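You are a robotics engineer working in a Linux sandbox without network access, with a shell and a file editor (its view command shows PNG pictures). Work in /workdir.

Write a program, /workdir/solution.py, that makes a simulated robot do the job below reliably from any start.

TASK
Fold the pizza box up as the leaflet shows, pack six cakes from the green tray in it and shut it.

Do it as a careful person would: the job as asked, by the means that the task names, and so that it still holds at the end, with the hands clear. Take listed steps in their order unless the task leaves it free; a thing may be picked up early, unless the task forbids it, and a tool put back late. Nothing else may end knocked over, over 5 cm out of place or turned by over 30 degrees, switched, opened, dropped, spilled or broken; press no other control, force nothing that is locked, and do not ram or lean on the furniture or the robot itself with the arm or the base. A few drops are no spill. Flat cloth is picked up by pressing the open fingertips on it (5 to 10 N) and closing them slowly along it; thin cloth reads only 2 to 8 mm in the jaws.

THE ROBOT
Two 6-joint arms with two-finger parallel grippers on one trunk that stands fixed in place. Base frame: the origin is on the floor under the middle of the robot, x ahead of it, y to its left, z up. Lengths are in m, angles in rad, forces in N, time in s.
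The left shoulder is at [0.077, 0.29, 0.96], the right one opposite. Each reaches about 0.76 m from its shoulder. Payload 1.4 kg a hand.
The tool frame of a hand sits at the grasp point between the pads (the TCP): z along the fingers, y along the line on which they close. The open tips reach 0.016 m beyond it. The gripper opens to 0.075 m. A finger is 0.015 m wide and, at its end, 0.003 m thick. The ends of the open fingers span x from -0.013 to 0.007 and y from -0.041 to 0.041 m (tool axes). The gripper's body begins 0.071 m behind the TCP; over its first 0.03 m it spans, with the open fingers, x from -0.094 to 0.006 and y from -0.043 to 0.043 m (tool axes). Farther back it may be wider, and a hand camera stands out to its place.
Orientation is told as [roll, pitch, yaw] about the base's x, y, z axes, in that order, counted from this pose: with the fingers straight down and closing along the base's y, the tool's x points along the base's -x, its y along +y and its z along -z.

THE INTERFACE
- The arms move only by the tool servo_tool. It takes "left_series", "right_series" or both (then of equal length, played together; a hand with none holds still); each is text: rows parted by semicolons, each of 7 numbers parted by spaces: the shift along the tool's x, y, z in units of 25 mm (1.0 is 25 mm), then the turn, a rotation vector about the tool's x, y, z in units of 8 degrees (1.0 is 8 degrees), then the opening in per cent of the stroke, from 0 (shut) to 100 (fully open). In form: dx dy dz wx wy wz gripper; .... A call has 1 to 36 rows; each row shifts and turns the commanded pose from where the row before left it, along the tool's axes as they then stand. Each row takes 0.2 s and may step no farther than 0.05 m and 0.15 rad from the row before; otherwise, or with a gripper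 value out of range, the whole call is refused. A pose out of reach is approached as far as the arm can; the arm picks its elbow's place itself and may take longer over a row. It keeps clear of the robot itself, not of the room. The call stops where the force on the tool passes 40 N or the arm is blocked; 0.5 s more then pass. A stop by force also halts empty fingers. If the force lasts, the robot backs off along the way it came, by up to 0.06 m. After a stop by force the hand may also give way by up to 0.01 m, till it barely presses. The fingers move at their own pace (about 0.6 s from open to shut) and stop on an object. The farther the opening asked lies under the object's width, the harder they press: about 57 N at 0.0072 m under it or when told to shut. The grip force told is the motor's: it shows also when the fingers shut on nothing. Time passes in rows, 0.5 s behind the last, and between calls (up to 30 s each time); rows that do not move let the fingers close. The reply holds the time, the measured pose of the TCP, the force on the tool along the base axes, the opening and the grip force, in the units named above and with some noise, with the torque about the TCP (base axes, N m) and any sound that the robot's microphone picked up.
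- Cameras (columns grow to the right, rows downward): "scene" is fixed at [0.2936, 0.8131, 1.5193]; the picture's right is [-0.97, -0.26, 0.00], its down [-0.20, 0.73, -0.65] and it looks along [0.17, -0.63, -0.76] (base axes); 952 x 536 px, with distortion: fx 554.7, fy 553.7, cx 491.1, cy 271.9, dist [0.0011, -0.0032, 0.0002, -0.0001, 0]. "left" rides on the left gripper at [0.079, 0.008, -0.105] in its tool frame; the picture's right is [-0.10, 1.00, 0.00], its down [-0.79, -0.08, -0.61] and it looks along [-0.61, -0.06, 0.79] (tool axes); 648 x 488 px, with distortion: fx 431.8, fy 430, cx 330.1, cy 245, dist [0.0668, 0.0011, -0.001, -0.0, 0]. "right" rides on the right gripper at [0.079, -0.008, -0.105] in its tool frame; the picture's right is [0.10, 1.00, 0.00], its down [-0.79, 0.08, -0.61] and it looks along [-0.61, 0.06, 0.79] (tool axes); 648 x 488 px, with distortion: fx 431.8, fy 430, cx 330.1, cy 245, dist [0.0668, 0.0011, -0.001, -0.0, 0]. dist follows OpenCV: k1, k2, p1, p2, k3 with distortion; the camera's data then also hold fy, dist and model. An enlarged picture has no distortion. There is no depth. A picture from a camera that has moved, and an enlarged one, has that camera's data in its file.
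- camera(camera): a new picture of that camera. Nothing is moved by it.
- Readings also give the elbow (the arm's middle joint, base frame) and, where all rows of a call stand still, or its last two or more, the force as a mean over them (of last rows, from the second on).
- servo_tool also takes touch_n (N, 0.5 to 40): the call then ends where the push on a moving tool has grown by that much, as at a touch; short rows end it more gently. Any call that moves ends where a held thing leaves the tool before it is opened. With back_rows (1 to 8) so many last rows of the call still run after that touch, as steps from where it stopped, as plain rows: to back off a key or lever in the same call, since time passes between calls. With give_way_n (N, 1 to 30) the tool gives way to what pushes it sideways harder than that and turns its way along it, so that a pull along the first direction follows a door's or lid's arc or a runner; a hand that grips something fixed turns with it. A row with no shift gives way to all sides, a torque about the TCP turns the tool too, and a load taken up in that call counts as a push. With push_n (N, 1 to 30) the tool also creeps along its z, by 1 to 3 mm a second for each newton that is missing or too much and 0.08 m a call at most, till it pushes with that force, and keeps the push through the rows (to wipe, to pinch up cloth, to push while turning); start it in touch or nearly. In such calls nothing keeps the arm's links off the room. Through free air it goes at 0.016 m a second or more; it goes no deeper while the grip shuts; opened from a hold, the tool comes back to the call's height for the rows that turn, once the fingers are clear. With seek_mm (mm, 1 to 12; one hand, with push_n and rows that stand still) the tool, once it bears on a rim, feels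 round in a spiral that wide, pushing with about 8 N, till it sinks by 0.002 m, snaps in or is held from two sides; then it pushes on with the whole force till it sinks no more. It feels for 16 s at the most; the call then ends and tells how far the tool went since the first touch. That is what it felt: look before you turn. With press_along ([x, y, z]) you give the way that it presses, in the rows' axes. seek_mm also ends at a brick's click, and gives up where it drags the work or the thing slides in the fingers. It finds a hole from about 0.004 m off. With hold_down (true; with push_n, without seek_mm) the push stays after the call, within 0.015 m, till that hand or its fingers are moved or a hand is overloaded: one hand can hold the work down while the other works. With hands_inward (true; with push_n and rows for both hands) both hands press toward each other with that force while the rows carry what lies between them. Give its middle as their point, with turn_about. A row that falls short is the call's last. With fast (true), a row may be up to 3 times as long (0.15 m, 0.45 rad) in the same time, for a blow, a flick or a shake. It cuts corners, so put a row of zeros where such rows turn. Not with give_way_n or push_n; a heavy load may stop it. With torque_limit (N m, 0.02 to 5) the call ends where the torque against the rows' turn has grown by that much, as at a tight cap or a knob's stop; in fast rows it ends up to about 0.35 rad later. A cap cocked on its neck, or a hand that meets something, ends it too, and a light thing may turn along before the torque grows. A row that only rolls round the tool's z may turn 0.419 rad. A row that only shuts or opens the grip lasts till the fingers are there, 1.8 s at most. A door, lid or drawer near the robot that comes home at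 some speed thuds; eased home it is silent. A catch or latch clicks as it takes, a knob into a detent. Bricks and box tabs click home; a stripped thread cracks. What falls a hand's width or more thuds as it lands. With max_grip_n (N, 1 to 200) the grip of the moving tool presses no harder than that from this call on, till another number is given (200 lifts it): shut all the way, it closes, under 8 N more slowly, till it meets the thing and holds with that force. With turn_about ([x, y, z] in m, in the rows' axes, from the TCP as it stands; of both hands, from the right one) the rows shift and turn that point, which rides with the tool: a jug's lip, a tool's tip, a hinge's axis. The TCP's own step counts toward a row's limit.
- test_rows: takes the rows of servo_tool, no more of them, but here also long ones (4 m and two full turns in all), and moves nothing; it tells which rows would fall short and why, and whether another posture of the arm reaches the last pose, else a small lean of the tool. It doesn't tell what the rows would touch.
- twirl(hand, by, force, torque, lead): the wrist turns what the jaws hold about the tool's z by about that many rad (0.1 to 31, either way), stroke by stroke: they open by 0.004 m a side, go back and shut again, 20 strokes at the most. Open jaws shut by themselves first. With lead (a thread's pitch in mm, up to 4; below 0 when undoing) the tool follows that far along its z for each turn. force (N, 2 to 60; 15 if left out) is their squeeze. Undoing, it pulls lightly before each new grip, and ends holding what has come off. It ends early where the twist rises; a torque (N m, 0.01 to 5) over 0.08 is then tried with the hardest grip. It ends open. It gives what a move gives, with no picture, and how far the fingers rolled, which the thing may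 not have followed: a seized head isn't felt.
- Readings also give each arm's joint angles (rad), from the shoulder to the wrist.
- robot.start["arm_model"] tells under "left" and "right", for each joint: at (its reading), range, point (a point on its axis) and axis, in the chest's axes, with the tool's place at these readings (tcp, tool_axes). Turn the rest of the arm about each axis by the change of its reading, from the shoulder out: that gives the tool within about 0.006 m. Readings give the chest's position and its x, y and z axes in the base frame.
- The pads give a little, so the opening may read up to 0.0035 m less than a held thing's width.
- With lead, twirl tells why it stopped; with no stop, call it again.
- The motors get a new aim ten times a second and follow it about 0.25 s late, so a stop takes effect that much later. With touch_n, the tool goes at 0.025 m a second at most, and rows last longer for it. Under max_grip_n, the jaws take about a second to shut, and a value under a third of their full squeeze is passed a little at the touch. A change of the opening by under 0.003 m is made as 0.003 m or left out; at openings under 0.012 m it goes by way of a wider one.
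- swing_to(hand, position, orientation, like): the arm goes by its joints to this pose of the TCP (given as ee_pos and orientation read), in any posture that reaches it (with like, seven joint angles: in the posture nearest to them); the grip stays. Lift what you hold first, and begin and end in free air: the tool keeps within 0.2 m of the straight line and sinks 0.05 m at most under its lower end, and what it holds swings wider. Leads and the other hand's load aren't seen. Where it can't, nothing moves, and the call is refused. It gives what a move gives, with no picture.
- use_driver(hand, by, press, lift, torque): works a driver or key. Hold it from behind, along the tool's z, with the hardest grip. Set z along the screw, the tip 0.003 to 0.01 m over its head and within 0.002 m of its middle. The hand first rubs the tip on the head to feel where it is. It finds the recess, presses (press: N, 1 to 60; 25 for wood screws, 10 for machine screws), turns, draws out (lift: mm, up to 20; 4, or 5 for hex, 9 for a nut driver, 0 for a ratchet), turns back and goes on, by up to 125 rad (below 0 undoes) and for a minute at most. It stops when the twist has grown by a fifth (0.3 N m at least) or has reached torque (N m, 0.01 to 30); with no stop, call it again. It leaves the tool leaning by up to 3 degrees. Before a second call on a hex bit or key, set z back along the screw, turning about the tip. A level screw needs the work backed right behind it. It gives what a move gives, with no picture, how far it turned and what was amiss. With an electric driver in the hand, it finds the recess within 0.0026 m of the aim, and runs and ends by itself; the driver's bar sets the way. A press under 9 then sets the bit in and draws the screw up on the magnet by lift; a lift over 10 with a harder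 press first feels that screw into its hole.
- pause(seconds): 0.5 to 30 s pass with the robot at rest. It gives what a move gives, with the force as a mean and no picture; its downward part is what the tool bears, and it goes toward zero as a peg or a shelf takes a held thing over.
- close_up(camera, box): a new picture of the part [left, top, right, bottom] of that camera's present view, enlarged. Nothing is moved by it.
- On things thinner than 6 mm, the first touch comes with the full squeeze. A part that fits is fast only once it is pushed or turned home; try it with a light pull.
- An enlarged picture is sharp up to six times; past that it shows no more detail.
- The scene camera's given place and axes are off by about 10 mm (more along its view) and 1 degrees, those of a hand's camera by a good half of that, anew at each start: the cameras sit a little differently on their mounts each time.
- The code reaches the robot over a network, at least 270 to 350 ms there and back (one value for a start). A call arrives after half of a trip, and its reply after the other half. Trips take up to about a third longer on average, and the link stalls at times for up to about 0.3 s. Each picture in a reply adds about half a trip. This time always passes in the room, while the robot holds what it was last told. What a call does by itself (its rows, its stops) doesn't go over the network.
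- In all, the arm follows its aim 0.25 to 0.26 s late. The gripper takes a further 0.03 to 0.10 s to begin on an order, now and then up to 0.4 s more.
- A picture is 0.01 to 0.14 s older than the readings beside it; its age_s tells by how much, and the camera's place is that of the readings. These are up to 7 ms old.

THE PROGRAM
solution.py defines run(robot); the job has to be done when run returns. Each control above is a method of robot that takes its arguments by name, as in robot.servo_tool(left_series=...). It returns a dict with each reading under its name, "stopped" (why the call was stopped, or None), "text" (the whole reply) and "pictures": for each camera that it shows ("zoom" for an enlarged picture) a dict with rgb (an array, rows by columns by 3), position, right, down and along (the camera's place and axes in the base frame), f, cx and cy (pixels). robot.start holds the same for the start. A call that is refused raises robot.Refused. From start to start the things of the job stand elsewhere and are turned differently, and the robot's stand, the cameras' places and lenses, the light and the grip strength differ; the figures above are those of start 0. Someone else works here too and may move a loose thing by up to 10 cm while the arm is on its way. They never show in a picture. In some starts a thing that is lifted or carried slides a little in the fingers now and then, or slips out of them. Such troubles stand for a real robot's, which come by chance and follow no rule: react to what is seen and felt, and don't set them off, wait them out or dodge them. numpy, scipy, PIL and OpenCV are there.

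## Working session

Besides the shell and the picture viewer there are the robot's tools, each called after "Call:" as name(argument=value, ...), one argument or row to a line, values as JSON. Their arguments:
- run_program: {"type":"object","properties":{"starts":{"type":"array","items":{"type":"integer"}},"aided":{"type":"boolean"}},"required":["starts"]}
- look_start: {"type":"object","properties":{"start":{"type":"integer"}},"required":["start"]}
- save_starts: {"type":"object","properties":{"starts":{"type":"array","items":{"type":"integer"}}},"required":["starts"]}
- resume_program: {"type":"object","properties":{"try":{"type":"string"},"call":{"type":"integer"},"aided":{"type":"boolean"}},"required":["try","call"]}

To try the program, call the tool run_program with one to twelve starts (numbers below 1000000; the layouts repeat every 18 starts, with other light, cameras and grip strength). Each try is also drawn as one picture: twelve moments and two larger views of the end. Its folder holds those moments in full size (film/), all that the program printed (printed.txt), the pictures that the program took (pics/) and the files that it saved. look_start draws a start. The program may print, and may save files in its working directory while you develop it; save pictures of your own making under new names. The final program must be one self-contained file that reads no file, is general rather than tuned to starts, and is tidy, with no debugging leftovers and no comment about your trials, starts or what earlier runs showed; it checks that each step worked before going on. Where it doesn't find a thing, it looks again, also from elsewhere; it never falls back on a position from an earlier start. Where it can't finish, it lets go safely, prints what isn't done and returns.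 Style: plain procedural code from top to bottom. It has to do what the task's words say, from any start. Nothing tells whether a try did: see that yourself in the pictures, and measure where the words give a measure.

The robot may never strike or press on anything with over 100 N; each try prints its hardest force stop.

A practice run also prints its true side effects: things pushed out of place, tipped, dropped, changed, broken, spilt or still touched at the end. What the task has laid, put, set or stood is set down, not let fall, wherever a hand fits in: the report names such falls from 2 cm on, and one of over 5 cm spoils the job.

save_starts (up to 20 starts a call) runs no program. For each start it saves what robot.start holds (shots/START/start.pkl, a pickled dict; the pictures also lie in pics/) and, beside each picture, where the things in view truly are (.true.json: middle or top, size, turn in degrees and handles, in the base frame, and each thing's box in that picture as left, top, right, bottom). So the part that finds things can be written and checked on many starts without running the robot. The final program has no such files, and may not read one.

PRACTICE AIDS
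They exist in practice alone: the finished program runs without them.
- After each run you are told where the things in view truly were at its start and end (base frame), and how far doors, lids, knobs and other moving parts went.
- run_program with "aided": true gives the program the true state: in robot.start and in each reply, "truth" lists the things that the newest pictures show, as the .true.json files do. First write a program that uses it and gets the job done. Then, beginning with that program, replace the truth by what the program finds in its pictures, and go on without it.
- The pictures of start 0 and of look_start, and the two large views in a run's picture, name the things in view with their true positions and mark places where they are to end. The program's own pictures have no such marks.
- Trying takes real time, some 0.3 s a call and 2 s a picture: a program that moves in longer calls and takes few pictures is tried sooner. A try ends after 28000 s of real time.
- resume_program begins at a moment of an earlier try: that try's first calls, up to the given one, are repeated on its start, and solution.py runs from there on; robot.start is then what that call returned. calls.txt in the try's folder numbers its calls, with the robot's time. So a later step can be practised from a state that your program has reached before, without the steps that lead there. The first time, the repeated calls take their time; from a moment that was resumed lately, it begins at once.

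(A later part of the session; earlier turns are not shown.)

```bash
cd /workdir && wc -l dev/*.py && cat dev/mot.py
```

```text
   219 dev/act.py
    97 dev/card.py
   115 dev/dbg.py
     5 dev/e16.py
     6 dev/e17.py
    14 dev/e18.py
     7 dev/e19.py
     6 dev/e20.py
    27 dev/e21.py
     5 dev/e22.py
    11 dev/e23.py
     8 dev/e24.py
     6 dev/e25.py
     6 dev/e26.py
     7 dev/e27.py
     7 dev/e28.py
    15 dev/e29.py
     8 dev/e30.py
    23 dev/e31.py
    10 dev/e32.py
     8 dev/e33.py
     6 dev/e34.py
    16 dev/e35.py
    23 dev/e36.py
     4 dev/ed.py
    37 dev/ev.py
    13 dev/evs.py
    29 dev/final.py
    18 dev/flapgeo.py
    15 dev/full.py
    17 dev/geo.py
    65 dev/kin.py
    13 dev/lay.py
     6 dev/lg.py
   175 dev/main.py
    22 dev/mkset.py
    50 dev/mock.py
   172 dev/mot.py
    33 dev/old_pinch.py
    25 dev/old_wall.py
    31 dev/ov.py
    12 dev/plan.py
    21 dev/res.py
     6 dev/rl.py
    33 dev/scan.py
   302 dev/see.py
    76 dev/see2.py
    14 dev/sheet.py
     7 dev/t_shut.py
   881 dev/two.py
   538 dev/two_v1.py
    19 dev/util.py
  3289 total


# The robot's last reply, what each hand was last told, and what is known of the work place.
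S = {'left end': 0.63, 'clear': np.ones(GRID.shape[:2]), 'edge': 0.1, 'cakes': [], 'clicks': 0, 'tries': 0}
FRICTION = np.array([0.0035, 0.015, 0.011, 0.012, 0.009, 0.008])
FLEX = np.array([0.0005, 0.0005, 0.00025])


class Trouble(Exception):
    pass


def pose(tip, R, grip=0.0, push=(0, 0, 0), twist=(0, 0, 0)):
    """What a hand is to do: fingertip place, axes, opening (m), and the force and torque it is to exert."""
    return np.array(tip, float), R, grip, np.array([*push, *twist], float)


def measured(hand):
    return true_pose(hand, *read_pose(S['reply'], hand))


def is_holding(hand):
    return S['reply'][hand + '_grip_force'] > 0.7


def resync(hand, grip):
    S['aim', hand] = pose(*measured(hand), grip)
    S['sent', hand] = read_pose(S['reply'], hand)
    S['slack', hand], S['trim', hand], S['unsure', hand] = np.zeros(6), np.zeros(3), 1.0


def take_stock(hand, reply):
    """Rows are steps from the commanded pose, which a stop changes; an arm at rest in free air shows where that pose now is."""
    sent, read = (joints(hand, *p)[0] for p in (S['sent', hand], read_pose(reply, hand)))
    S['sent', hand] = chain(hand, sent + S['unsure', hand] * (read + S['slack', hand] - sent))[:2]
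    S['unsure', hand] = max(0.2, S['unsure', hand] / 2)


def begin(robot):
    S['robot'], S['reply'] = robot, robot.start
    for hand in HANDS:
        resync(hand, min(0.075, robot.start[hand + '_grip_width']))


def readings(hand, aim):
    """The joint readings at which the hand truly is at this pose, and their margin to a limit."""
    q, margin = joints(hand, aim[0] - X[hand][6:9], aim[1])
    q = q - joint_errors(hand, q)
    return q, min(margin + 0.1, joints(hand, *chain(hand, q)[:2])[1])


def strained(hand, aim, slack=0.0):
    """The pose to ask of the soft arm so that it comes to `aim` and pushes as wanted there."""
    q = readings(hand, (aim[0] + FLEX * aim[3][:3], aim[1]))[0]
    tip, _, points, axes = chain(hand, q)
    torque = np.cross(axes, tip - points) @ aim[3][:3] + axes @ aim[3][3:]
    return pose(*chain(hand, q + torque / STIFFNESS + slack)[:2], aim[2])


def command(hand, aim):
    moved = readings(hand, aim)[0] - readings(hand, S['aim', hand])[0]
    S['slack', hand] = np.clip(S['slack', hand] + 3 * moved, -FRICTION, FRICTION)
    return strained(hand, (aim[0] + S['trim', hand], *aim[1:]), S['slack', hand])[:2]


def between(a, b, step, turn):
    w = Rotation.from_matrix(a[1].T @ b[1]).as_rotvec()
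    n = int(np.ceil(max(1e-6, np.linalg.norm(b[0] - a[0]) / step, np.linalg.norm(w) / turn, np.linalg.norm(b[3][:3] - a[3][:3]) / 3)))
    return [(a[0] + (b[0] - a[0]) * k, a[1] @ Rotation.from_rotvec(w * k).as_matrix(), a[2] + (b[2] - a[2]) * k, a[3] + (b[3] - a[3]) * k)
            for k in np.arange(1, n + 1) / n]


def through(hand, poses, step=0.03, turn=0.1):
    poses = [S['aim', hand], *poses]
    return [p for a, b in zip(poses, poses[1:]) for p in between(a, b, step, turn)]


def row(hand, aim):
    (a, A), (b, B) = S['sent', hand], command(hand, aim)
    shift = A.T @ (b - B @ TIP - a + A @ TIP)
    turn = Rotation.from_matrix(A.T @ B).as_rotvec()
    part = min(1.0, 0.049 / max(np.linalg.norm(shift), 1e-9), 0.148 / max(np.linalg.norm(turn), 1e-9))
    B = A @ Rotation.from_rotvec(turn * part).as_matrix()
    S['sent', hand], S['aim', hand] = (a - A @ TIP + A @ shift * part + B @ TIP, B), aim
    return ' '.join('%.5f' % x for x in [*shift * part / 0.025, *np.degrees(turn * part) / 8, np.clip(aim[2] / 0.00075, 0, 100)])


def play(paths, carrying=False, again=True, **options):
    """Runs the hands along their lists of poses, while a hand that has none keeps up its push.
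    A hand that presses down so hard that it takes itself for blocked eases off, and the move goes on."""
    paths = {hand: paths.get(hand, [S['aim', hand]]) for hand in HANDS if hand in paths or S['aim', hand][3].any()}
    n = max(len(path) for path in paths.values())
    paths = {hand: path + path[-1:] * (n - len(path)) for hand, path in paths.items()}
    check(paths)  #D
    series = {hand + '_series': ';'.join(row(hand, aim) for aim in path[:36]) for hand, path in paths.items()}
    reply = S['reply'] = S['robot'].servo_tool(**series, **options)
    S['clicks'] += reply['text'].count('click')
    log()  #D
    astray = [hand for hand in HANDS if reply['stopped'] or hand + ' hand out of reach' in reply['text']]
    for hand in astray:
        resync(hand, S['aim', hand][2])
    stop = re.search(r'row (\d+) \((\w+) hand.*(left the tool|was blocked)', reply['stopped'] or '')
    if stop and stop[3] == 'was blocked' and again and paths[stop[2]][-1][3][2] < -5:
        paths[stop[2]] = [(*aim[:3], 0.75 * aim[3]) for aim in paths[stop[2]]]
    elif reply['stopped'] and (not stop or stop[3] == 'was blocked' or carrying and not is_holding(stop[2])):
        raise Trouble(reply['stopped'])
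    done = int(stop[1]) - 1 if stop else min(n - bool(astray and again), 36)
    if done < n:
        if astray:
            play({hand: through(hand, [path[done]]) + [path[done]] for hand, path in paths.items()}, carrying, False, **options)
        play({hand: path[done:] for hand, path in paths.items()}, carrying, not astray, **options)


def go(hand, *poses, step=0.03, turn=0.1, wait=0, **options):
    play({hand: through(hand, poses, step, turn) + [poses[-1]] * wait}, **options)


def settle(hand, *poses, **options):
    """Goes through these poses in free air and from then on makes up for what the soft arm lies off the last."""
    go(hand, *poses, wait=2, **options)
    S['trim', hand] = np.clip(S['trim', hand] + poses[-1][0] - measured(hand)[0], -0.015, 0.015)


FINGER_BALLS = [(-0.003, 0.003, -0.006, 0.006), (-0.012, 0.007, -0.03, 0.011), (-0.012, 0.012, -0.062, 0.016), (-0.04, 0.01, -0.062, 0.014),
                (-0.072, 0.01, -0.075, 0.013), (-0.01, 0.025, -0.095, 0.018), (-0.075, 0.025, -0.095, 0.018)]
HAND_BALLS = [(x, y, -0.105, 0.021) for x in (-0.014, -0.074) for y in (-0.024, 0.024)] + [
    (-0.044, 0, -0.135, 0.032), (-0.044, 0, -0.17, 0.034), (0.087, 0, -0.13, 0.024), (0.04, 0, -0.135, 0.01)]


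def spheres(hand, aim):
    """Balls (x, y, z, radius) that cover the arm at this pose, from the fingertips to the shoulder."""
    tip, R, gap = aim[:3]
    _, _, points, axes = chain(hand, joints(hand, tip, R)[0])
    balls = np.array([(x, side * (y + gap / 2), z, r) for x, y, z, r in FINGER_BALLS for side in (-1, 1)] + HAND_BALLS)
    balls[:, :3] = tip + balls[:, :3] @ R.T
    arm = [points[4] + axes[4] * 0.05 * np.sign(axes[4] @ (points[1] - points[0] + UP * 0.02))]
    arm += [points[k] + (points[k - 1] - points[k]) * (i + 1) / n for k, n in ((4, 2), (3, 6), (2, 6)) for i in range(n)]
    return np.vstack([balls, np.c_[arm, [0.048] + [0.036] * 14]])


def claimed(hand, aim):
    """The balls where the robot takes the arm to be when it is sent to this pose."""
    return spheres(hand, strained(hand, aim))


def apart(a, b):
    return (cdist(a[:, :3], b[:, :3]) - a[:, 3:] - b[:, 3]).min()


def off_card(balls, frames=None, but=()):
    turns, shifts = frames or panel_frames()
    local = np.einsum('kji,nkj->nki', turns, balls[:, None, :3] - shifts)
    return (np.linalg.norm(local - np.clip(local, *BOUNDS), axis=2) - balls[:, 3:])[:, [name not in but for name in NAMES]].min()


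def off_room(balls):
    """The room that the balls leave to the trunk and the arms' mounts on it, which the robot keeps even its fingers well off,
    to the left end of the work place and to the leaflet, which leans back."""
    x, y, z, radius = np.minimum(balls[:-8], [9, 9, 9, 0.036]).T
    trunk = np.linalg.norm(np.maximum([x - 0.164, abs(y) - 0.43, z - 0.86], 0), axis=0)
    mounts = np.linalg.norm([x - 0.06, abs(y) - 0.3, np.maximum(z - 0.96, 0)], axis=0) - 0.064
    leaflet = sample(S['clear'], (balls[None, :-8, :2] - GRID[0, 0, :2]) / CELL)[0] + 0.25 * (z - TABLE)
    return min((np.minimum(trunk, mounts) - np.maximum(radius, 0.02 * (radius > 0))).min(), (np.minimum(leaflet, S['left end'] - y) - radius).min())


def taken(hand, aim):
    """The balls of an arm at this pose, together with those of the pose that it is sent to for it."""
    return np.vstack([claimed(hand, aim), spheres(hand, aim)])


def leeway(hand, aim):
    return min(off_room(spheres(hand, aim)), off_room(claimed(hand, aim)))
```

```bash
cd /workdir && cat dev/main.py && cat dev/dbg.py
```

```text
def back_off():
    """After a mishap, the hands open a little, draw back and rise."""
    for hand in HANDS:
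        resync(hand, min(S['reply'][hand + '_grip_width'] + 0.014, OPEN))
    for move in (lambda hand: S['aim', hand], lambda hand: hovering(hand, S['aim', hand], 0.05), lifted):
        try:
            play({hand: through(hand, [move(hand)], 0.02) + [move(hand)] * 3 for hand in HANDS}, max_grip_n=200)
        except Trouble:
            pass


def attempt(step, *arguments):
    try:
        step(*arguments)
    except Trouble as trouble:
        note('TROUBLE', trouble)  #D
        back_off()
        return False
    return True


def get_bearings():
    """Sizes up the work place from the first pictures, or else afresh from others."""
    views = [view_of(name, S['reply']['pictures'][name], S['reply']) for name in ('scene', 'left')]
    for y in 0.2, 0.05, 0.35:
        if attempt(size_up, *views):
            return
        for hand in HANDS:
            X[hand] = np.zeros_like(X[hand])
            resync(hand, OPEN)
        park('right')
        view = overview('left', np.array([0.4, y, TABLE]), 10, 0.42)
        park('left')
        views = snap('scene'), view
    size_up(*views)


def bring(*wishes):
    """Moves the box till it stands about as well as it can."""
    for allowance in 0.025, 0.04, 0.06:
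        place, cost, present = best_place(*wishes)
        if present < cost + allowance:
            return
        stage('bring %s %.3f -> %.3f' % (np.round(place * [1000, 1000, 57.3]), present, cost), 0)  #D
        if not attempt(shift, place):
            inspect()


def achieve(failure, done, step, verify):
    """Does a step and looks at the result, till it is done."""
    for tries in range(4):
        S['tries'] = tries
        if done():
            return
        stage(failure, S['tries'])  #D
        attempt(step)
        if not attempt(verify):
            verify()
    if not done():
        raise Trouble(failure)


def fold(name, least, step, *hinges):
    """Folds a panel to at least this angle, or a little less after several tries. The hinges are those to be measured after each."""
    achieve(f'the {name} is not folded', lambda: angle_of(name) >= least * (1 - 0.035 * S['tries']), step, lambda: inspect(*hinges or [name]))


def raise_and_roll():
    if angle_of('front wall') < 22:
        raise_front()
        inspect('front wall')
    roll_front()


def check_front_wall():
    rolls = [(90, 90)] + [(0, 0), (25, 0), (45, 5), (45, 35), (50, 65)] * (S['clicks'] < 2)
    inspect('front wall', 'near back ear', 'far back ear', guesses=[{'wall top': top, 'inner wall': inner} for top, inner in rolls])


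def count_cakes():
    if len(S['cakes']) != 6:
        inspect()
        S['cakes'] = []
        note_cakes(overview('right', on_box(0, 0), 0, 0.36))
        find_cakes()


def find_things():
    get_bearings()
    find_cakes()
    S['tray'] = np.array(S['cakes'])


def crowding():
    """How far the tray reaches over to the left; the box is stood and turned to make way for it."""
    return max(S['tray'][:, 1].max() + 0.06, 0)


def fold_up_sides():
    bring((0.39, 0.22, 17), (-0.119, -0.06))
    for where in SIDES:
        fold(where + ' side', 5, lambda: break_side(where))
    for where in SIDES:
        fold(where + ' side', 86, lambda: fold_side(where), where + ' side', where + ' front ear', where + ' back ear')


def fold_in_front_ears():
    bring((0.405, 0.23 + crowding(), 170 * crowding() - 13))
    for where in SIDES:
        fold(where + ' front ear', 74, lambda: fold_ear(where, 'front'), where + ' side', where + ' front ear')


def fold_up_front_wall():
    fold('front wall', 5, break_front)
    fold('front wall', 30, raise_front)
    bring((0.39, 0.155, 230 * crowding() - 6))
    achieve('the front wall is not rolled over', lambda: angle_of('front wall') > 72 and S['clicks'] >= 2, raise_and_roll, check_front_wall)


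def fold_in_back_ears():
    bring((0.39, 0.155, -6))
    for where in SIDES:
        fold(where + ' back ear', 68, lambda: fold_ear(where, 'back'))


def fold_up_lid():
    achieve('the lid is not raised', lambda: angle_of('back wall') > 15 and angle_of('lid') > 30, raise_lid, lambda: inspect(*LID))


def fold_in_lid_flaps():
    for where in SIDES:
        fold(where + ' wing', 60, lambda: fold_wing(where), *LID, where + ' wing')
    fold('lid flap', 45, fold_lid_flap, *LID, 'lid flap')


def pack_cakes():
    bring((0.42, 0.115, 6))
    for left in range(5, -1, -1):
        achieve(f'{left + 1} of the cakes are not packed', lambda: len(free_slots()) <= left, pack_cake, count_cakes)


def shut_box():
    inspect(*LID)
    achieve('the lid is not shut', lambda: angle_of('back wall') > 75 and angle_of('back wall') + angle_of('lid') > 170, shut_lid, lambda: inspect(*LID))


STEPS = [('find the box and the cakes', find_things),
         ('fold up the sides', fold_up_sides),
         ('fold in the front ears', fold_in_front_ears),
         ('fold up the front wall and roll it over', fold_up_front_wall),
         ('fold in the back ears', fold_in_back_ears),
         ('fold up the back wall and the lid', fold_up_lid),
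         ('fold in the wings and the lid flap', fold_in_lid_flaps),
         ('pack six cakes', pack_cakes),
         ('shut the lid', shut_box)]


def run(robot):
    robot = Counted(robot)  #D
    begin(robot)
    for k, (_, step) in enumerate(STEPS):
        try:
            step()
        except Exception as trouble:
            note('TROUBLE final', traceback.format_exc())  #D
            back_off()
            print(f'Stopped: {trouble}. Not done:', '; '.join(task for task, _ in STEPS[k:]))
            break
    else:
        print('The box is folded, packed and shut.')
    for hand in HANDS[::-1]:
        attempt(park, hand)
    dump(); print(FLAGS[:8], len(FLAGS))  #D


import sys, pickle, copy, time, traceback
LOG, PICS, FLAGS, MOCK, AID = [], [], [], False, False
T0 = time.time()
np.set_printoptions(suppress=True, linewidth=250)
def note(*a):
    s = ' '.join(str(x) for x in a)
    if MOCK: return print(s)
    open('dbg.txt', 'a').write(s + '\n')
    if s.startswith(('TROUBLE', 'OVERRIDE', 'AGAIN')): FLAGS.append(s[:60])
def dump():
    if not MOCK: pickle.dump(dict(LOG=LOG, PICS=PICS, clear=S['clear'].astype(np.float16)), open('log.pkl', 'wb'))
def state():
    return copy.deepcopy(({k: v for k, v in S.items() if k not in ('robot', 'reply', 'clear')}, X))
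def stage(what, tried):
    note('=== %s try %d t=%.0f call %d real %.0f cpu %.0f' % (what, tried, S['reply']['time'], S.get('calls', 0), time.time() - T0, time.process_time()))
    if tried: note('AGAIN', what)
    LOG.append(({k: v for k, v in S['reply'].items() if k != 'pictures'} | {'stage': what, 'call': S.get('calls', 0)}, *state())); dump()
    if S['reply']['time'] > S.get('limit', 3300): raise SystemError('too long')
def log():
    r = S['reply']
    extra = [l for l in r['text'].split('\n') if not l.startswith(('time', 'left_', 'right_', 'chest', 'left joints', 'right joints', 'stops so far', 'hardest press')) or 'stopped' in l]
    if ''.join(extra): note('  >>', ' '.join(extra)[:260])
    LOG.append(({k: v for k, v in r.items() if k not in ('pictures', 'truth')} | {'call': -S.get('calls', 0), 'aims': [S['aim', h] for h in HANDS], 'sent': [S['sent', h] for h in HANDS], 'X': dict(X)}, None, None))
def logpic(name, r):
    if 'truth' in r: S['reply'] = dict(S['reply'], truth=r['truth']); S.setdefault('T', {}).update(truth())
    f = sys._getframe(); by = {}
    while f: by[f.f_code.co_name] = {k: f.f_locals[k] for k in ('hinges', 'guesses') if k in f.f_locals}; f = f.f_back
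    PICS.append((name, {k: v for k, v in r.items() if k != 'pictures'} | {'call': S.get('calls', 0), 'by': by}, *state()))
class Counted:
    def __init__(s, robot): s.robot, s.start = robot, robot.start
    def __getattr__(s, name):
        def call(**k):
            S['calls'] = S.get('calls', 0) + 1
            return getattr(s.robot, name)(**k)
        return call
def truth():
    return {t['name'].replace('pizza box ', '').replace('left', 'near').replace('right', 'far').replace('lid wing', 'wing'): t for t in S['reply'].get('truth', []) if t['name'] != 'cake'}
def true_box():
    b = S['T']['pizza box']; return np.array([*b['centre'][:2], (np.radians(b['yaw']) + 1.57) % np.pi - 1.57])
def ab(n): return ''.join(w[0] for w in n.split()).upper()
def show(tag='', hands=()):
    if MOCK: return
    T = truth(); r = S['reply']; s = '%s t=%.0f' % (tag, r['time'])
    if 'pizza box' in T:
        b = T['pizza box']; b = '%.0f,%.0f,%.0f/%s' % (*np.multiply(b['centre'][:2], 1000), b['yaw'], b['tilt'])
        if b != S.get('shownbox'): s += ' box ' + b
        S['shownbox'] = b
    s += ' ' + ' '.join('%s=%.0f' % (ab(n), t['now']) for n, t in T.items() if 'now' in t and abs(t['now'] - S.get('shown' + n, 0)) > 1.4 and not S.update({'shown' + n: t['now']}))
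    for h in hands:
        p, R = measured(h); o, B = box_frame(); a = S['aim', h]
        s += ' | %s d%s r%s F%s g%.0f' % (np.round(B.T @ (p - o) * 1000).astype(int), np.round(B.T @ (p - a[0]) * 1000).astype(int), np.round(B.T @ Rotation.from_matrix(R @ a[1].T).as_rotvec(degrees=True)).astype(int), np.round(B.T @ r[h + '_wrist_force']).astype(int), r[h + '_grip_width'] * 1000)
    note(s)
def peep(tag, hand):
    if not MOCK: peek(hand); show(tag, HANDS)
def peek(name):
    if not MOCK: logpic(name, {**S['reply'], **S['robot'].camera(camera=name)})
def info(tag, hand, plane, which=1):
    if MOCK: return
    F = S['reply'][hand + '_wrist_force']
    show('%s %s F%s' % (tag, np.round(fingertip(hand, plane, which) * 1000).astype(int), np.round(np.array([plane[1], UP]) @ F).astype(int)))
def bearings_info():
    if 'T' in S: S['gauge'] = (X['box'] - true_box()) * [1, 1, 0]
    note('bearings box', np.round(X['box'] * [1000, 1000, 57.3]), 'edge %.3f' % S['edge'], 'gauge', np.round(S.get('gauge', np.zeros(3)) * 1000))
def box_error(): return np.round((X['box'] - S['gauge'] - true_box()) * [1000, 1000, 57.3], 1)
def compare(hinges, found):
    if 'gauge' not in S:
        note('  seen', np.round(X['box'] * [1000, 1000, 57.3]), ' '.join('%s %.0f' % (ab(n), angle_of(n)) for n in hinges)); return found
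    e = box_error(); T = S['T']
    note('  seen', np.round(X['box'] * [1000, 1000, 57.3]), 'err', e, ' '.join('%s %.0f/%.0f' % (ab(n), angle_of(n), T[n]['now']) for n in NAMES[1:] if n in T and (n in hinges or abs(angle_of(n) - T[n]['now']) > 5)))
    if AID:
        if not found or (abs(e) > [12, 12, 4]).any(): note('OVERRIDE box', found); X['box'] = true_box() + S['gauge']
        for n in hinges:
            if n in T and abs(angle_of(n) - T[n]['now']) > 8: note('OVERRIDE', n); believe(n, T[n]['now'])
    return found or AID
def look_info(views):
    e = box_error() if 'gauge' in S else np.zeros(3)
    note('  look %.2f' % support(*views), [len(visible_rim(v)[0]) for v in views], 'err', e, *(np.round((measured(v['name'])[0] - supposing_arm(v['name'])) * 1000, 1) for v in views))
    if AID and 'gauge' in S and support(*views) < 0.42 and (abs(e) < [10, 10, 3]).all(): note('OVERRIDE look'); return True
def supposing_arm(h):
    now = X[h]; X[h] = S['calibrated', h]; p = measured(h)[0]; X[h] = now; return p
def cakes_info(view, found):
    T = [np.array(t['centre']) + S['gauge'] for t in S['reply'].get('truth', []) if t['name'] == 'cake' and 'gauge' in S]
    note('  cakes', len(found), 'of', len(T), [tuple(int(x) for x in np.round((c - min(T, key=lambda t: np.linalg.norm(t - c)))[:2] * 1000)) for c in found if T],
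         'in', [tuple(int(x) for x in np.round(box_frame()[1].T @ (c - on_box(0, 0)) * 1000))[:2] for c in found if np.linalg.norm(c - on_box(0, 0)) < 0.12])
def resume(robot, run, call):
    D = pickle.load(open('/workdir/runs/%s/log.pkl' % run, 'rb'))
    r, St, Xs = [l for l in D['LOG'] if l[0].get('call') == call][0]
    S.update(St); X.update(Xs); S['clear'] = D['clear'].astype(np.float32); S['robot'], S['reply'] = Counted(robot), robot.start
    note('resumed', r['stage'], r['time'], robot.start['time'])
WORST = {}
def check(paths):
    if not MOCK: return
    n = max(len(p) for p in paths.values()); P = {h: paths.get(h, [S['aim', h]] * n)[:36] for h in HANDS}
    where = '<'.join([f.name for f in traceback.extract_stack()[::-1] if f.name not in ('check', 'play', 'go', '<lambda>', '<module>', 'achieve', 'run', 'job', 'fold', '<listcomp>')][:2])
    def flag(kind, value, limit):
        if value < limit: note('  !%s %.0f' % (kind, value * 1000), where)
    flag('CLOSE', min(apart(claimed('left', a), claimed('right', b)) for a, b in zip(P['left'], P['right'])), 0.028)
    flag('NEAR', min(apart(spheres('left', a), spheres('right', b)) for a, b in zip(P['left'], P['right'])), 0.02)
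    for h in paths:
        B = [spheres(h, a) for a in P[h]]
        flag('REACH ' + h, min(readings(h, a)[1] for a in P[h]), 0.01)
        flag('LOW ' + h, min((C[14:, 2] - C[14:, 3]).min() for C in B) - TABLE, 0.02)
        flag('ROOM ' + h, min(leeway(h, a) for a in P[h]), 0.008)
        if ('travel' in where or 'park' in where) and not P[h][-1][3].any(): flag('CARD ' + h, min(off_card(C) for C in B), 0.005)
        if len(S['cakes']) and 'cake' not in where: flag('CAKE ' + h, min(apart(C, np.array([(*c[:2], c[2] + 0.012, 0.026) for c in S['cakes']])) for C in B), 0.005)
def plan_info(hand, how, aim, poses, merit):
    h = other(hand); busy = np.vstack([claimed(hand, p) for p in poses])
    hw = [x if isinstance(x, str) else round(float(x), 3) for x in how if not isinstance(x, (dict, tuple, np.ndarray))]
    note('plan %.2f' % merit, hand, hw, 'room%.0f/%.0f' % (min(leeway(hand, p) for p in poses) * 1000, leeway(h, aim) * 1000), 'm%.2f' % margin(hand, *poses), '| hold', np.round(box_frame()[1].T @ (aim[0] - on_box(0, 0)) * 1000).astype(int)[:2], 'lean%.0f' % np.degrees(np.arccos(-aim[1][2, 2])), 'm%.2f' % margin(h, aim), 'apart%.0f' % (apart(claimed(h, aim), busy) * 1000), 'card%.0f' % (off_card(spheres(h, aim)[2:]) * 1000), 'F%.0f' % aim[3][2])
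def mock_bearings():
    S['edge'] = S['mock edge']
def mock_cakes(view):
    S['cakes'] = list(S['mock cakes'])
```

```bash
cd /workdir && sed -n 1,440p dev/two.py
```

```text
SPRINGBACK = [0, 13, 17, 29, 40, 54, 71, 102, 119, 146], [0, 0, 3, 10, 16, 24, 34, 51, 63, 88]
CREASE_MOMENT = 1.3
CAKE_GAP = 0.0405
SIDES = 'near', 'far'
LID = 'back wall', 'lid'
DOUBLE_WALL = 'front wall', 'wall top', 'inner wall', 'near front ear', 'far front ear'


def springs_back(name, peak):
    believe(name, max(angle_of(name), np.interp(peak, *SPRINGBACK)))


def lifted(hand, height=0.075):
    aim = pose(*S['aim', hand][:3])
    return raised(hand, aim, max(height, aim[0][2] - TABLE + 0.04))


def lift(hand, height=0.075):
    make_room(hand, lifted(hand, height))
    go(hand, pose(*S['aim', hand][:3]), lifted(hand, height))


def let_go():
    play({hand: through(hand, [pose(*S['aim', hand][:3])]) for hand in HANDS})
    play({hand: through(hand, [lifted(hand)]) for hand in HANDS})


def hovering(hand, aim, distance=0.08):
    return eased(hand, pose(aim[0] - aim[1][:, 2] * distance, *aim[1:3]))


def hardest(hand, aim, direction, most=18.0, besides=np.zeros(3)):
    """The hardest push this way, besides a given one, that the soft arm gives at this pose without taking itself for blocked."""
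    (a, A, *_), (b, B, *_) = (strained(hand, pose(*aim[:3], force)) for force in (np.zeros(3), unit(direction) * 10 + besides))
    return besides + unit(direction) * min(most, 0.95 / np.linalg.norm(b - a), 3.2 / Rotation.from_matrix(A.T @ B).magnitude())


def reach_merit(hand, *poses):
    return np.interp(margin(hand, *poses), [-1, 0.04, 0.2], [-2, 0, 0.05])


def room_merit(room, least, ample):
    """Room counts a little up to an ample measure, and heavily where it falls under the least."""
    return np.interp(room, [least - 0.1, least, ample], [-2, 0, 2.5 * (ample - least)])


def stances(hand, spots, against, angles={}):
    """Poses in which the shut fingers can press on the card at these spots, each with its merit."""
    frames, found = panel_frames(angles), []
    for spot in spots:
        point = on_box(*spot, 0.003)
        out = outward(hand, point)
        for back, sideways, roll in itertools.product((-15, 0, 15, 28, 40), (-30, -15, 0, 15, 30), range(-100, 101, 40)):
            aim = pose(point, rot(cross(out, UP), back) @ rot(out, sideways) @ rot(UP, roll) @ facing(-out))
            if point[0] > S['edge'] + 0.012 and (reach := margin(hand, aim)) > 0.05:
                balls = spheres(hand, aim)
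                if (room := off_card(balls[2:], frames)) > 0.004 and (height := (balls[14:, 2] - balls[14:, 3]).min() - TABLE) > 0.025:
                    aim = pose(*aim[:3], hardest(hand, aim, -UP, besides=against))
                    room = min(room, 0.015) + min(height, 0.05)
                    found.append((min(reach, 0.25) * 0.15 - np.hypot(back, sideways) * 0.0002 + 2 * room + np.interp(-aim[3][2], [5, 9, 18], [-0.08, 0.012, 0.066])
                                  + room_merit(leeway(hand, aim), 0.01, 0.025), aim))
    return [stance for stance in found if stance[0] > 0]


def team_up(works, spots, against=np.zeros(3), angles={}):
    """The best pair of a work, given as (hand, merit, poses, particulars), and a hold for the other hand."""
    pairs, frames = [], panel_frames()
    for hand in {work[0] for work in works}:
        holder = other(hand)
        holds = [(merit, aim, claimed(holder, raised(holder, aim, 0.075)), taken(holder, aim)) for merit, aim in stances(holder, spots, against, angles)]
        rated = [(merit + reach_merit(hand, *poses) + 3 * min(off_card(spheres(hand, poses[1])[8:], frames), 0.012), poses, how)
                 for worker, merit, poses, how in works if worker == hand and holds]
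        for merit, poses, how in sorted(rated, key=lambda work: -work[0])[:14]:
            waiting, busy = claimed(hand, poses[0]), np.vstack([taken(hand, p) for p in poses])
            merit += room_merit(min(leeway(hand, p) for p in poses), 0.008, 0.022)
            for worth, aim, over, down in holds:
                spin = max(abs(cross(p[0] - aim[0], p[3])[2]) for p in poses)
                room = room_merit(min(apart(over, waiting), apart(down, busy)), 0.028, 0.048)
                pairs.append((merit + worth + room - 0.2 * max(spin - 0.25, 0), hand, how, aim, poses))
    return best(pairs or [(-9, None, None, None, None)])


def press(hand, aim):
    go(hand, raised(hand, aim, aim[0][2] - TABLE + 0.015))
    go(hand, pose(*aim[:3]), pose(*aim[:3], UP * aim[3][2] * 0.7), aim, step=0.006)


def supposing(place, function, *arguments):
    """What the function would give with the box at this place."""
    now, X['box'] = X['box'], np.array(place, float)
    result = function(*arguments)
    X['box'] = now
    return result


def box_room(rest=(-0.025, 0.06)):
    """The room that the box leaves to the leaflet and the trunk and to the tray, and how far its point `rest` is in from the table's edge."""
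    points = placed(RIM[::4], RIM_PANEL[::4])
    low = points[points[:, 2] < TABLE + 0.04, :2]
    return np.array([off_room(np.c_[points, np.zeros(len(points))]), cdist(low, S['tray'][:, :2]).min() - 0.06, on_box(*rest)[0] - S['edge']])


def best_place(ideal, *rest):
    """The place nearest to an ideal one (x, y, degrees) that has room for the box; its cost, and that of the present place."""
    def cost(place):
        return abs(place - ideal) @ [1, 0.5, 0.15] + 3 * np.maximum(0.028 - supposing(place, box_room, *rest), 0).sum()

    ideal = np.multiply(ideal, [1, 1, np.pi / 180])
    place = np.array([ideal[0], max(ideal[1], S['tray'][:, 1].max() + 0.3), ideal[2]])
    for step in [0.03] * 6 + [0.01] * 4 + [0.004] * 3:
        place = min((place + np.multiply(way, [step, step, 3 * step]) for way in itertools.product((0, -1, 1), repeat=3)), key=cost)
    return place, cost(place), cost(X['box'])


def better_place(plan, merit):
    """A place nearby where the arms have more room for a plan that has this merit here, or None."""
    def cost(place):
        return 0.2 * abs(place - X['box']) @ [1, 1, 0.2] + np.interp(supposing(place, box_room).min(), [-0.1, 0.004, 0.02], [5, 0.06, 0])

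    places = X['box'] + np.array(list(itertools.product(range(-4, 5), range(-2, 3), range(-3, 4)))) * [0.01, 0.03, 0.09]
    worth, found = merit + 0.05, None
    for place in sorted(places, key=cost)[:100] if merit < 0.29 else []:
        if (value := supposing(place, plan)[0] - cost(place)) > worth:
            worth, found = value, place
        if found is not None and worth > 0.33 - cost(place):
            break
    return found


def get_ready(plan, *hinges, movable=True):
    """Moves the box if the plan is cramped where it stands, brings both hands over their places and looks.
    Returns the working hand, the particulars of its work and the hold."""
    merit, hand, how, stance, poses = plan()
    for _ in range(2 * movable):
        if (place := better_place(plan, merit)) is None:
            break
        note('SHIFT %.2f' % merit, np.round(X['box'] * [1000, 1000, 57.3]), np.round(place * [1000, 1000, 57.3]))  #D
        shift(place)
        merit, hand, how, stance, poses = plan()
    if hand is None:
        raise Trouble('no arm reaches there')
    plan_info(hand, how, stance, poses, merit)  #D
    travel(hand, poses[0])
    travel(other(hand), raised(other(hand), stance, max(0.075, stance[0][2] - TABLE + 0.03)))
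    look(*HANDS, hinges=hinges)
    return hand, how, stance


def shift(place):
    (carry if angle_of('far front ear') > 60 else drag)(place)
    inspect()


def drag(place):
    """Both hands press on the card and slide it to this place (x, y, turn). They turn it best from far apart.
    Where the soft arms lag, they are sent farther."""
    origin, change = box_frame()[0], place - X['box']

    def path(hand, aim):
        points = [origin + k * change * [1, 1, 0] + turned(UP * change[2] * k) @ (aim[0] - origin) for k in np.linspace(0, 1, 16)]
        pull = (points[-1] - points[0]) / max(np.linalg.norm(points[-1] - points[0]), 0.012)
        return [eased(hand, pose(point + 0.006 * pull, aim[1], 0, (0.5 * pull - UP) * 6), limit=24) for point in points]

    def spots(v):
        return [(u, v) for u in (-0.04, 0.02, 0.06) if supposing(place, on_box, u, v)[0] > S['edge'] + 0.02][:2]

    works = [('left', merit + 0.3 * v, [raised('left', aim, 0.075), *(pose(*p[:3], -UP * 6) for p in path('left', aim)[::15])], aim)
             for v in (0.16, 0.25) for merit, aim in stances('left', spots(v), np.zeros(3))]
    _, *aims = get_ready(lambda: best((merit - 0.6 * v, *rest) for v in (-0.04, -0.11) for merit, *rest in [team_up(works, spots(v))]), movable=False)
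    for hand, aim in zip(HANDS, aims):
        press(hand, pose(*aim[:3], -UP * 6))
    play({hand: (way := path(hand, aim)) + way[-1:] * 2 for hand, aim in zip(HANDS, aims)})
    for _ in range(4):
        lags = {hand: (S['aim', hand][0] - measured(hand)[0]) * [1, 1, 0] for hand in HANDS}
        show('dragged to %s' % np.round(place * [1000, 1000, 57.3]), HANDS)  #D
        if max(map(np.linalg.norm, lags.values())) < 0.006:
            break
        for hand, lag in lags.items():
            S['trim', hand] = S['trim', hand] + lag * min(0.9, 0.018 / (np.linalg.norm(lag) + 1e-6))
        play({hand: [S['aim', hand]] * 3 for hand in HANDS})
    X['box'] = place
    S.update({('trim', hand): np.zeros(3) for hand in HANDS})
    play({hand: [pose(*S['aim', hand][:3], -UP * 4)] * 2 for hand in HANDS})
    let_go()


def section(name, place, sign, sideways, way=1):
    """An upright plane across a crease of the base: a point under the crease, the way outward, the axes of a tool that closes in it."""
    outline = PANELS[name][1]
    along = unit(outline[1] - outline[0])
    out = box_frame()[1] @ cross(UP, along) * way
    R = rot(out, sideways) @ facing(sign * cross(out, UP))
    return on_box(*((outline[0] + outline[1]) / 2 + np.abs(along) * place)[:2], max(-0.006 * R[2, 0], 0.01 * R[2, 0])), out, R


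def finger(plane, s, z, push=0.0, down=0.0, gap=0.07, lean=4.0, which=1):
    """The pose that has the outer fingertip (or the inner one) at s beyond the crease and z over the table, and pushes inward and down."""
    point, out, R = plane
    T = rot(cross(UP, out), lean)
    return pose(point + out * s + UP * z - which * T @ out * gap / 2, T @ R, gap, -out * push - UP * down)


def fingertip(hand, plane, which=1):
    """Where that fingertip has got to in the plane."""
    point, out, _ = plane
    tip, R = measured(hand)
    tip = tip - FLEX * S['aim', hand][3][:3] + which * R[:, 1] * np.sign(R[:, 1] @ out) * S['reply'][hand + '_grip_width'] / 2
    return np.array([out, UP]) @ (tip - point)


def catch_path(plane, width, force, resistance, top, n=23):
    """Carries an edge up by friction till the crease has given way."""
    path = []
    for a in np.radians(top) * np.linspace(0, 1, n) ** 1.35:
        along, across = force * np.cos(a), resistance * min(1, 0.12 + a / 0.24)
        path.append(finger(plane, width * np.cos(a), width * np.sin(a), along * np.cos(a) + across * np.sin(a), along * np.sin(a) - across * np.cos(a)))
    return path


def feel_table(hand, plane, s):
    """Sets the outer finger on the table and returns the plane with the height that it felt."""
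    go(hand, finger(plane, s, 0.015))
    go(hand, finger(plane, s, 0), finger(plane, s, 0, 0, 4), step=0.006, wait=1)
    info('table', hand, plane)  #D
    return plane[0] + UP * np.clip(fingertip(hand, plane)[1], -0.003, 0.008), *plane[1:]


def feel_edge(hand, plane, s, z, force):
    """Pushes the outer finger against an edge that should be at s and returns the plane, moved to where the edge is."""
    go(hand, finger(plane, s + 0.01, z, 0, 2 * (z < 0.003)), *(finger(plane, s, z, push, 2 * (z < 0.003)) for push in (3, force)), step=0.005, wait=2)
    info('edge', hand, plane)  #D
    return plane[0] + plane[1] * np.clip(fingertip(hand, plane)[0] - s, -0.006, 0.006), *plane[1:]


def awkwardness(plane, width, place, sign, sideways, way=1):
    """A flap is best taken in its middle, with the hand upright, and not just at the table's edge."""
    return -0.001 * abs(sideways) - 0.1 * abs(place) - 3 * max(0.025 - abs((plane[0] + plane[1] * width)[0] - S['edge'] - 0.005), 0)


def catch_edge(name, width, way, force, top, spots, onward=lambda plane: [], angles={}):
    """Lifts the edge that lies this far from a crease, outward or across the base, while the other hand holds the card down beyond it."""
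    resistance = CREASE_MOMENT * np.linalg.norm(np.diff(PANELS[name][1][:2], axis=0)) / width + 0.2

    def plan():
        works = []
        for hand, *how in itertools.product(HANDS, (-0.045, -0.015, 0.015), (-1, 1), range(-36, 37, 6), [way]):
            plane = section(name, *how)
            poses = [eased(hand, finger(plane, width + 0.01, 0.08)), *catch_path(plane, width, force, resistance, top, 3), *onward(plane)[::-5]]
            works.append((hand, awkwardness(plane, width, *how), poses, how))
        return team_up(works, spots, plane[1] * force * 0.45, angles)

    hand, how, stance = get_ready(plan)
    press(other(hand), stance)
    plane = feel_edge(hand, feel_table(hand, section(name, *how), width + 0.01), width, 0, force)
    path = catch_path(plane, width, force, resistance, top)
    play({hand: path})
    info('carried', hand, plane)  #D
    return hand, plane, path


def break_side(where):
    """Breaks a side's crease: one hand holds that side flat, the other lifts the opposite edge of the blank."""
    name, width, sign = where + ' side', 0.2539, 1 if where == 'far' else -1
    hand, plane, path = catch_edge(name, width, -1, 6, 33, [(sign * 0.119, v) for v in (-0.06, -0.035, -0.01, 0.015)])
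    s, z = fingertip(hand, plane)
    if np.hypot(s, z) > width - 0.013:
        springs_back(name, np.degrees(np.arctan2(z, s)))
        play({hand: path[-2:4:-2] + [finger(plane, width + 0.012, 0.012)]})
    note('broken r%.0f' % (np.hypot(s, z) * 1000))  #D
    let_go()


def sweep_pose(plane, width, angle, resistance):
    """Holds a flap at this angle: up to upright with the finger's face behind its edge, from there with the tip on its back."""
    a = np.radians(angle)
    depth = np.interp(angle, [10, 45, 90, 130], [0.007, 0.011, 0.014, 0.009])
    if angle <= 90:
        push = resistance + np.interp(angle, [20, 90], [min(resistance, 2.5), 0])
        return finger(plane, width * np.cos(a) + 0.001, max(0.001, width * np.sin(a) - depth), push, (push * np.sin(a) - resistance) * np.cos(a),
                      np.interp(angle, [50, 90], [0.07, 0.03]))
    radius, force = width - depth, resistance * width / (width - depth)
    return finger(plane, radius * np.cos(a) + HALF_CARD * np.sin(a), HALF_CARD + radius * np.sin(a) - HALF_CARD * np.cos(a),
                  force * np.sin(a), -force * np.cos(a), 0.03)


def last_push(hand, plane, width, peak, resistance):
    """A side that is to stay upright has to be pressed hard against its stop."""
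    aim = sweep_pose(plane, width, peak, resistance)
    return pose(*aim[:3], hardest(hand, aim, -0.42 * plane[1] - UP, 15.0)) if peak > 130 else aim


def raise_flap(name, width, peak, places, spots):
    """Raises a flap of the base whose edge is off the table while the other hand holds the base down."""
    resistance = CREASE_MOMENT * np.linalg.norm(np.diff(PANELS[name][1][:2], axis=0)) / width

    def plan():
        works = []
        for hand, *how in itertools.product(HANDS, places, (-1, 1), range(-42, 43, 6)):
            plane = section(name, *how)
            poses = [eased(hand, finger(plane, width + 0.01, 0.08)), finger(plane, 0.02, width + 0.035, gap=0.04),
                     *(sweep_pose(plane, width, a, resistance) for a in (10, 50, 90)), last_push(hand, plane, width, peak, resistance)]
            works.append((hand, awkwardness(plane, width, *how), poses, how))
        return team_up(works, spots, plane[1] * resistance * 0.7)

    hand, how, stance = get_ready(plan)
    press(other(hand), stance)
    now = angle_of(name)
    s, z = width * np.cos(np.radians(now)), width * np.sin(np.radians(now))
    plane = feel_table(hand, section(name, *how), s + 0.01 + 0.008 * (now > 25))
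    if now < 25:
        plane = feel_edge(hand, plane, s, max(z - 0.015, 0), resistance + 2.5)
    path = [sweep_pose(plane, width, a, resistance * min(1, 0.1 + (now < 25) + (a - now) / 25)) for a in np.linspace(now, min(peak - 6, 140), 26)]
    go(hand, *path[:13], step=0.02)
    info('half', hand, plane)  #D
    if now < 25 and peak > 130 and fingertip(hand, plane)[0] > 0.036:
        raise Trouble('the finger jammed on the edge')
    go(hand, *path[13:], last_push(hand, plane, width, peak, resistance), step=0.02, wait=3)
    if peak > 130 and fingertip(hand, plane)[1] > 0.01:
        S['reply'] = S['robot'].pause(seconds=30)
    s, z = fingertip(hand, plane)
    reached = np.degrees(np.arctan2(z - HALF_CARD, s) - HALF_CARD / width)
    info('reached %.0f F%.0f' % (reached, np.linalg.norm(S['aim', hand][3])), hand, plane)  #D
    springs_back(name, reached)
    now = angle_of(name)
    go(hand, *(sweep_pose(plane, width, a, resistance * k) for a, k in zip(np.linspace(min(reached, peak), min(now, 90), 6), np.linspace(1, 0, 6))),
       finger(plane, width * np.cos(np.radians(now)) + 0.014, width * np.sin(np.radians(now)) - 0.008, gap=0.04))
    info('off', hand, plane)  #D
    let_go()


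def fold_side(where):
    sign = 1 if where == 'near' else -1
    raise_flap(where + ' side', 0.0509, 151, (-0.045, -0.015, 0.015), [(sign * u, v) for u in (0.055,) for v in (-0.06, -0.035, -0.01, 0.015)])


def grasping(hand, name, point, R, gap, angles):
    """The pose of a hand that holds a panel by its faces; point and axes are told for the flat blank."""
    turns, shifts = panel_frames(angles)
    k = NAMES.index(name)
    return eased(hand, pose(turns[k] @ point + shifts[k], turns[k] @ R, gap), limit=0 if 'front ear' in name else 10)


def along_knots(knots, n):
    return [[np.interp(k, np.arange(len(knots)), column) for column in zip(*knots)] for k in np.linspace(0, len(knots) - 1, n)]


def wall_grip(how, gap=0.0, force=0.0):
    """The right hand's pose on a wall of the formed box."""
    point, out, R = section(*how)
    return pose(point - out * 0.0035 * (how[0] == 'front wall') + UP * 0.024, R, gap, -UP * force, cross(out, UP) * force * 0.015)


def wall_grips():
    """The ways to grip the box where it now stands, with the merit of each and the room that it takes up.
    A squeeze works the front wall's tabs loose, so the sides are better."""
    walls, frames, found = ['near side', 'far side', 'front wall'][:2 + (S['clicks'] >= 2)], panel_frames(), {}
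    for how in itertools.product(walls, (-0.045, -0.02, 0.0, 0.03), (-1, 1), range(-40, 41, 10)):
        aim = wall_grip(how, 0, 8)
        if (reach := margin('right', aim, raised('right', aim, 0.075))) > 0.04:
            held, balls = DOUBLE_WALL if how[0] == 'front wall' else how[:1], np.vstack([spheres('right', wall_grip(how, gap)) for gap in (0, 0.05)])
            room = min(leeway('right', aim), leeway('right', raised('right', wall_grip(how, 0.05), 0.11)),
                       off_card(spheres('right', aim)[6:], frames) + 0.008, off_card(balls, frames, held) + 0.004)
            cost = 0.0002 * abs(how[3]) + 0.15 * (how[0] == 'front wall') + 4 * max(S['edge'] + 0.012 - aim[0][0], 0)
            found[how] = np.interp(reach, [0.04, 0.15], [0, 0.02]) + room_merit(room, 0.012, 0.022) - cost, taken('right', aim)
    return found


def take_box(how):
    """The right hand grips a wall."""
    travel('right', raised('right', wall_grip(how, 0.05), 0.11), wait=2)
    look('right')
    settle('right', raised('right', wall_grip(how, 0.05), 0.072))
    go('right', wall_grip(how, 0.05), step=0.012, wait=1)
    go('right', wall_grip(how), wait=4)
    show('taken %s' % (how,), ['right'])  #D
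    if MOCK: return  #D
    if not 0.001 < S['reply']['right_grip_width'] < 0.016:
        raise Trouble('the wall is not in the fingers')


def move_box(how, place):
    steps = along_knots([X['box'], place], 2 + int(np.linalg.norm((place - X['box']) * [40, 40, 9])))
    go('right', *(supposing(step, wall_grip, how, 0, 1) for step in steps))
    X['box'] = place
    go('right', wall_grip(how, 0, 8), wait=1)
    show('moved to %s' % np.round(place * [1000, 1000, 57.3]), ['right'])  #D


def leave_box(how):
    go('right', wall_grip(how), wall_grip(how, 0.035), wait=2)
    go('right', raised('right', S['aim', 'right'], 0.09))


def carry(place):
    """Moves the box to this place by one of its walls."""
    here, there = wall_grips(), supposing(place, wall_grips)
    how = best((here[how][0] + there[how][0] - 0.1 * abs(how[1]), how) for how in here if how in there)[1]
    take_box(how)
    move_box(how, place)
    leave_box(how)


def tab_path(name, point, R, ahead, peak, lean, n):
    """The left hand comes to a panel, takes it by its faces and turns it in to `peak`, while it leans the panel that bears it to that angle.
    A front ear is kept level and borne up a little, to pass over the front wall's edge and the slots."""
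    (bearer, outline), now = PANELS[name], angle_of(name)
    point = np.array([*point, HALF_CARD]) + R[:, 0] * 0.004
    first = grasping('left', name, point, rot(outline[1] - outline[0], ahead) @ R, 0.055 if bearer == 'lid' else 0.035, {})
    bends = ({name: np.interp(k, [0, 1], [now + max(ahead, 0), peak]), bearer: np.interp(k, [0, 0.5], [angle_of(bearer), lean])} for k in np.linspace(0, 1, n))
    return [hovering('left', first, 0.06), first, *(pose(*grasping('left', name, point, R, 0, angles)[:3], UP * 2.5 * ('front' in name)) for angles in bends)]


def tab_works(name, point, directions, peak, leans):
    """The ways to bend a panel with the fingers in one of these directions, the first of which are the better."""
    works = []
    for (rank, into), sign, ahead, lean in itertools.product(enumerate(directions), (-1, 1), (0, -12, 12) if angle_of(name) > -27 else (0, 15, 30), leans):
        R = np.array([cross(sign * UP, into), sign * UP, into]).T
        if 'wing' not in name or R[0, 0] * point[0] < 0:
            how = name, point, R, ahead, peak, lean
            works.append(('left', -0.0005 * abs(ahead) - 0.008 * rank - 0.0004 * abs(lean - angle_of(PANELS[name][0])), tab_path(*how, 5), how))
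    return works


def bend_tab(how):
    """Bends the panel and holds it a while, so that its crease takes the set."""
    name, point, R, _, peak, lean = how
    hand, poses = 'left', tab_path(*how, 21)
    settle(hand, hovering(hand, poses[1], 0.03))
    go(hand, poses[1], step=0.01, wait=1)
    if np.linalg.norm(measured(hand)[0] - poses[1][0]) > 0.015:
        raise Trouble(f'a finger has landed on the {name}')
    go(hand, pose(*poses[2][:3]), wait=4)
    show('grip', [hand])  #D
    go(hand, poses[2], *poses[2:], turn=0.14, wait=1)
    S['robot'].pause(seconds=12)
    peep('peak', hand)  #D
    if MOCK: S['reply'][hand + '_grip_width'] = 0.002  #D
    if S['reply'][hand + '_grip_width'] < 0.001:
```

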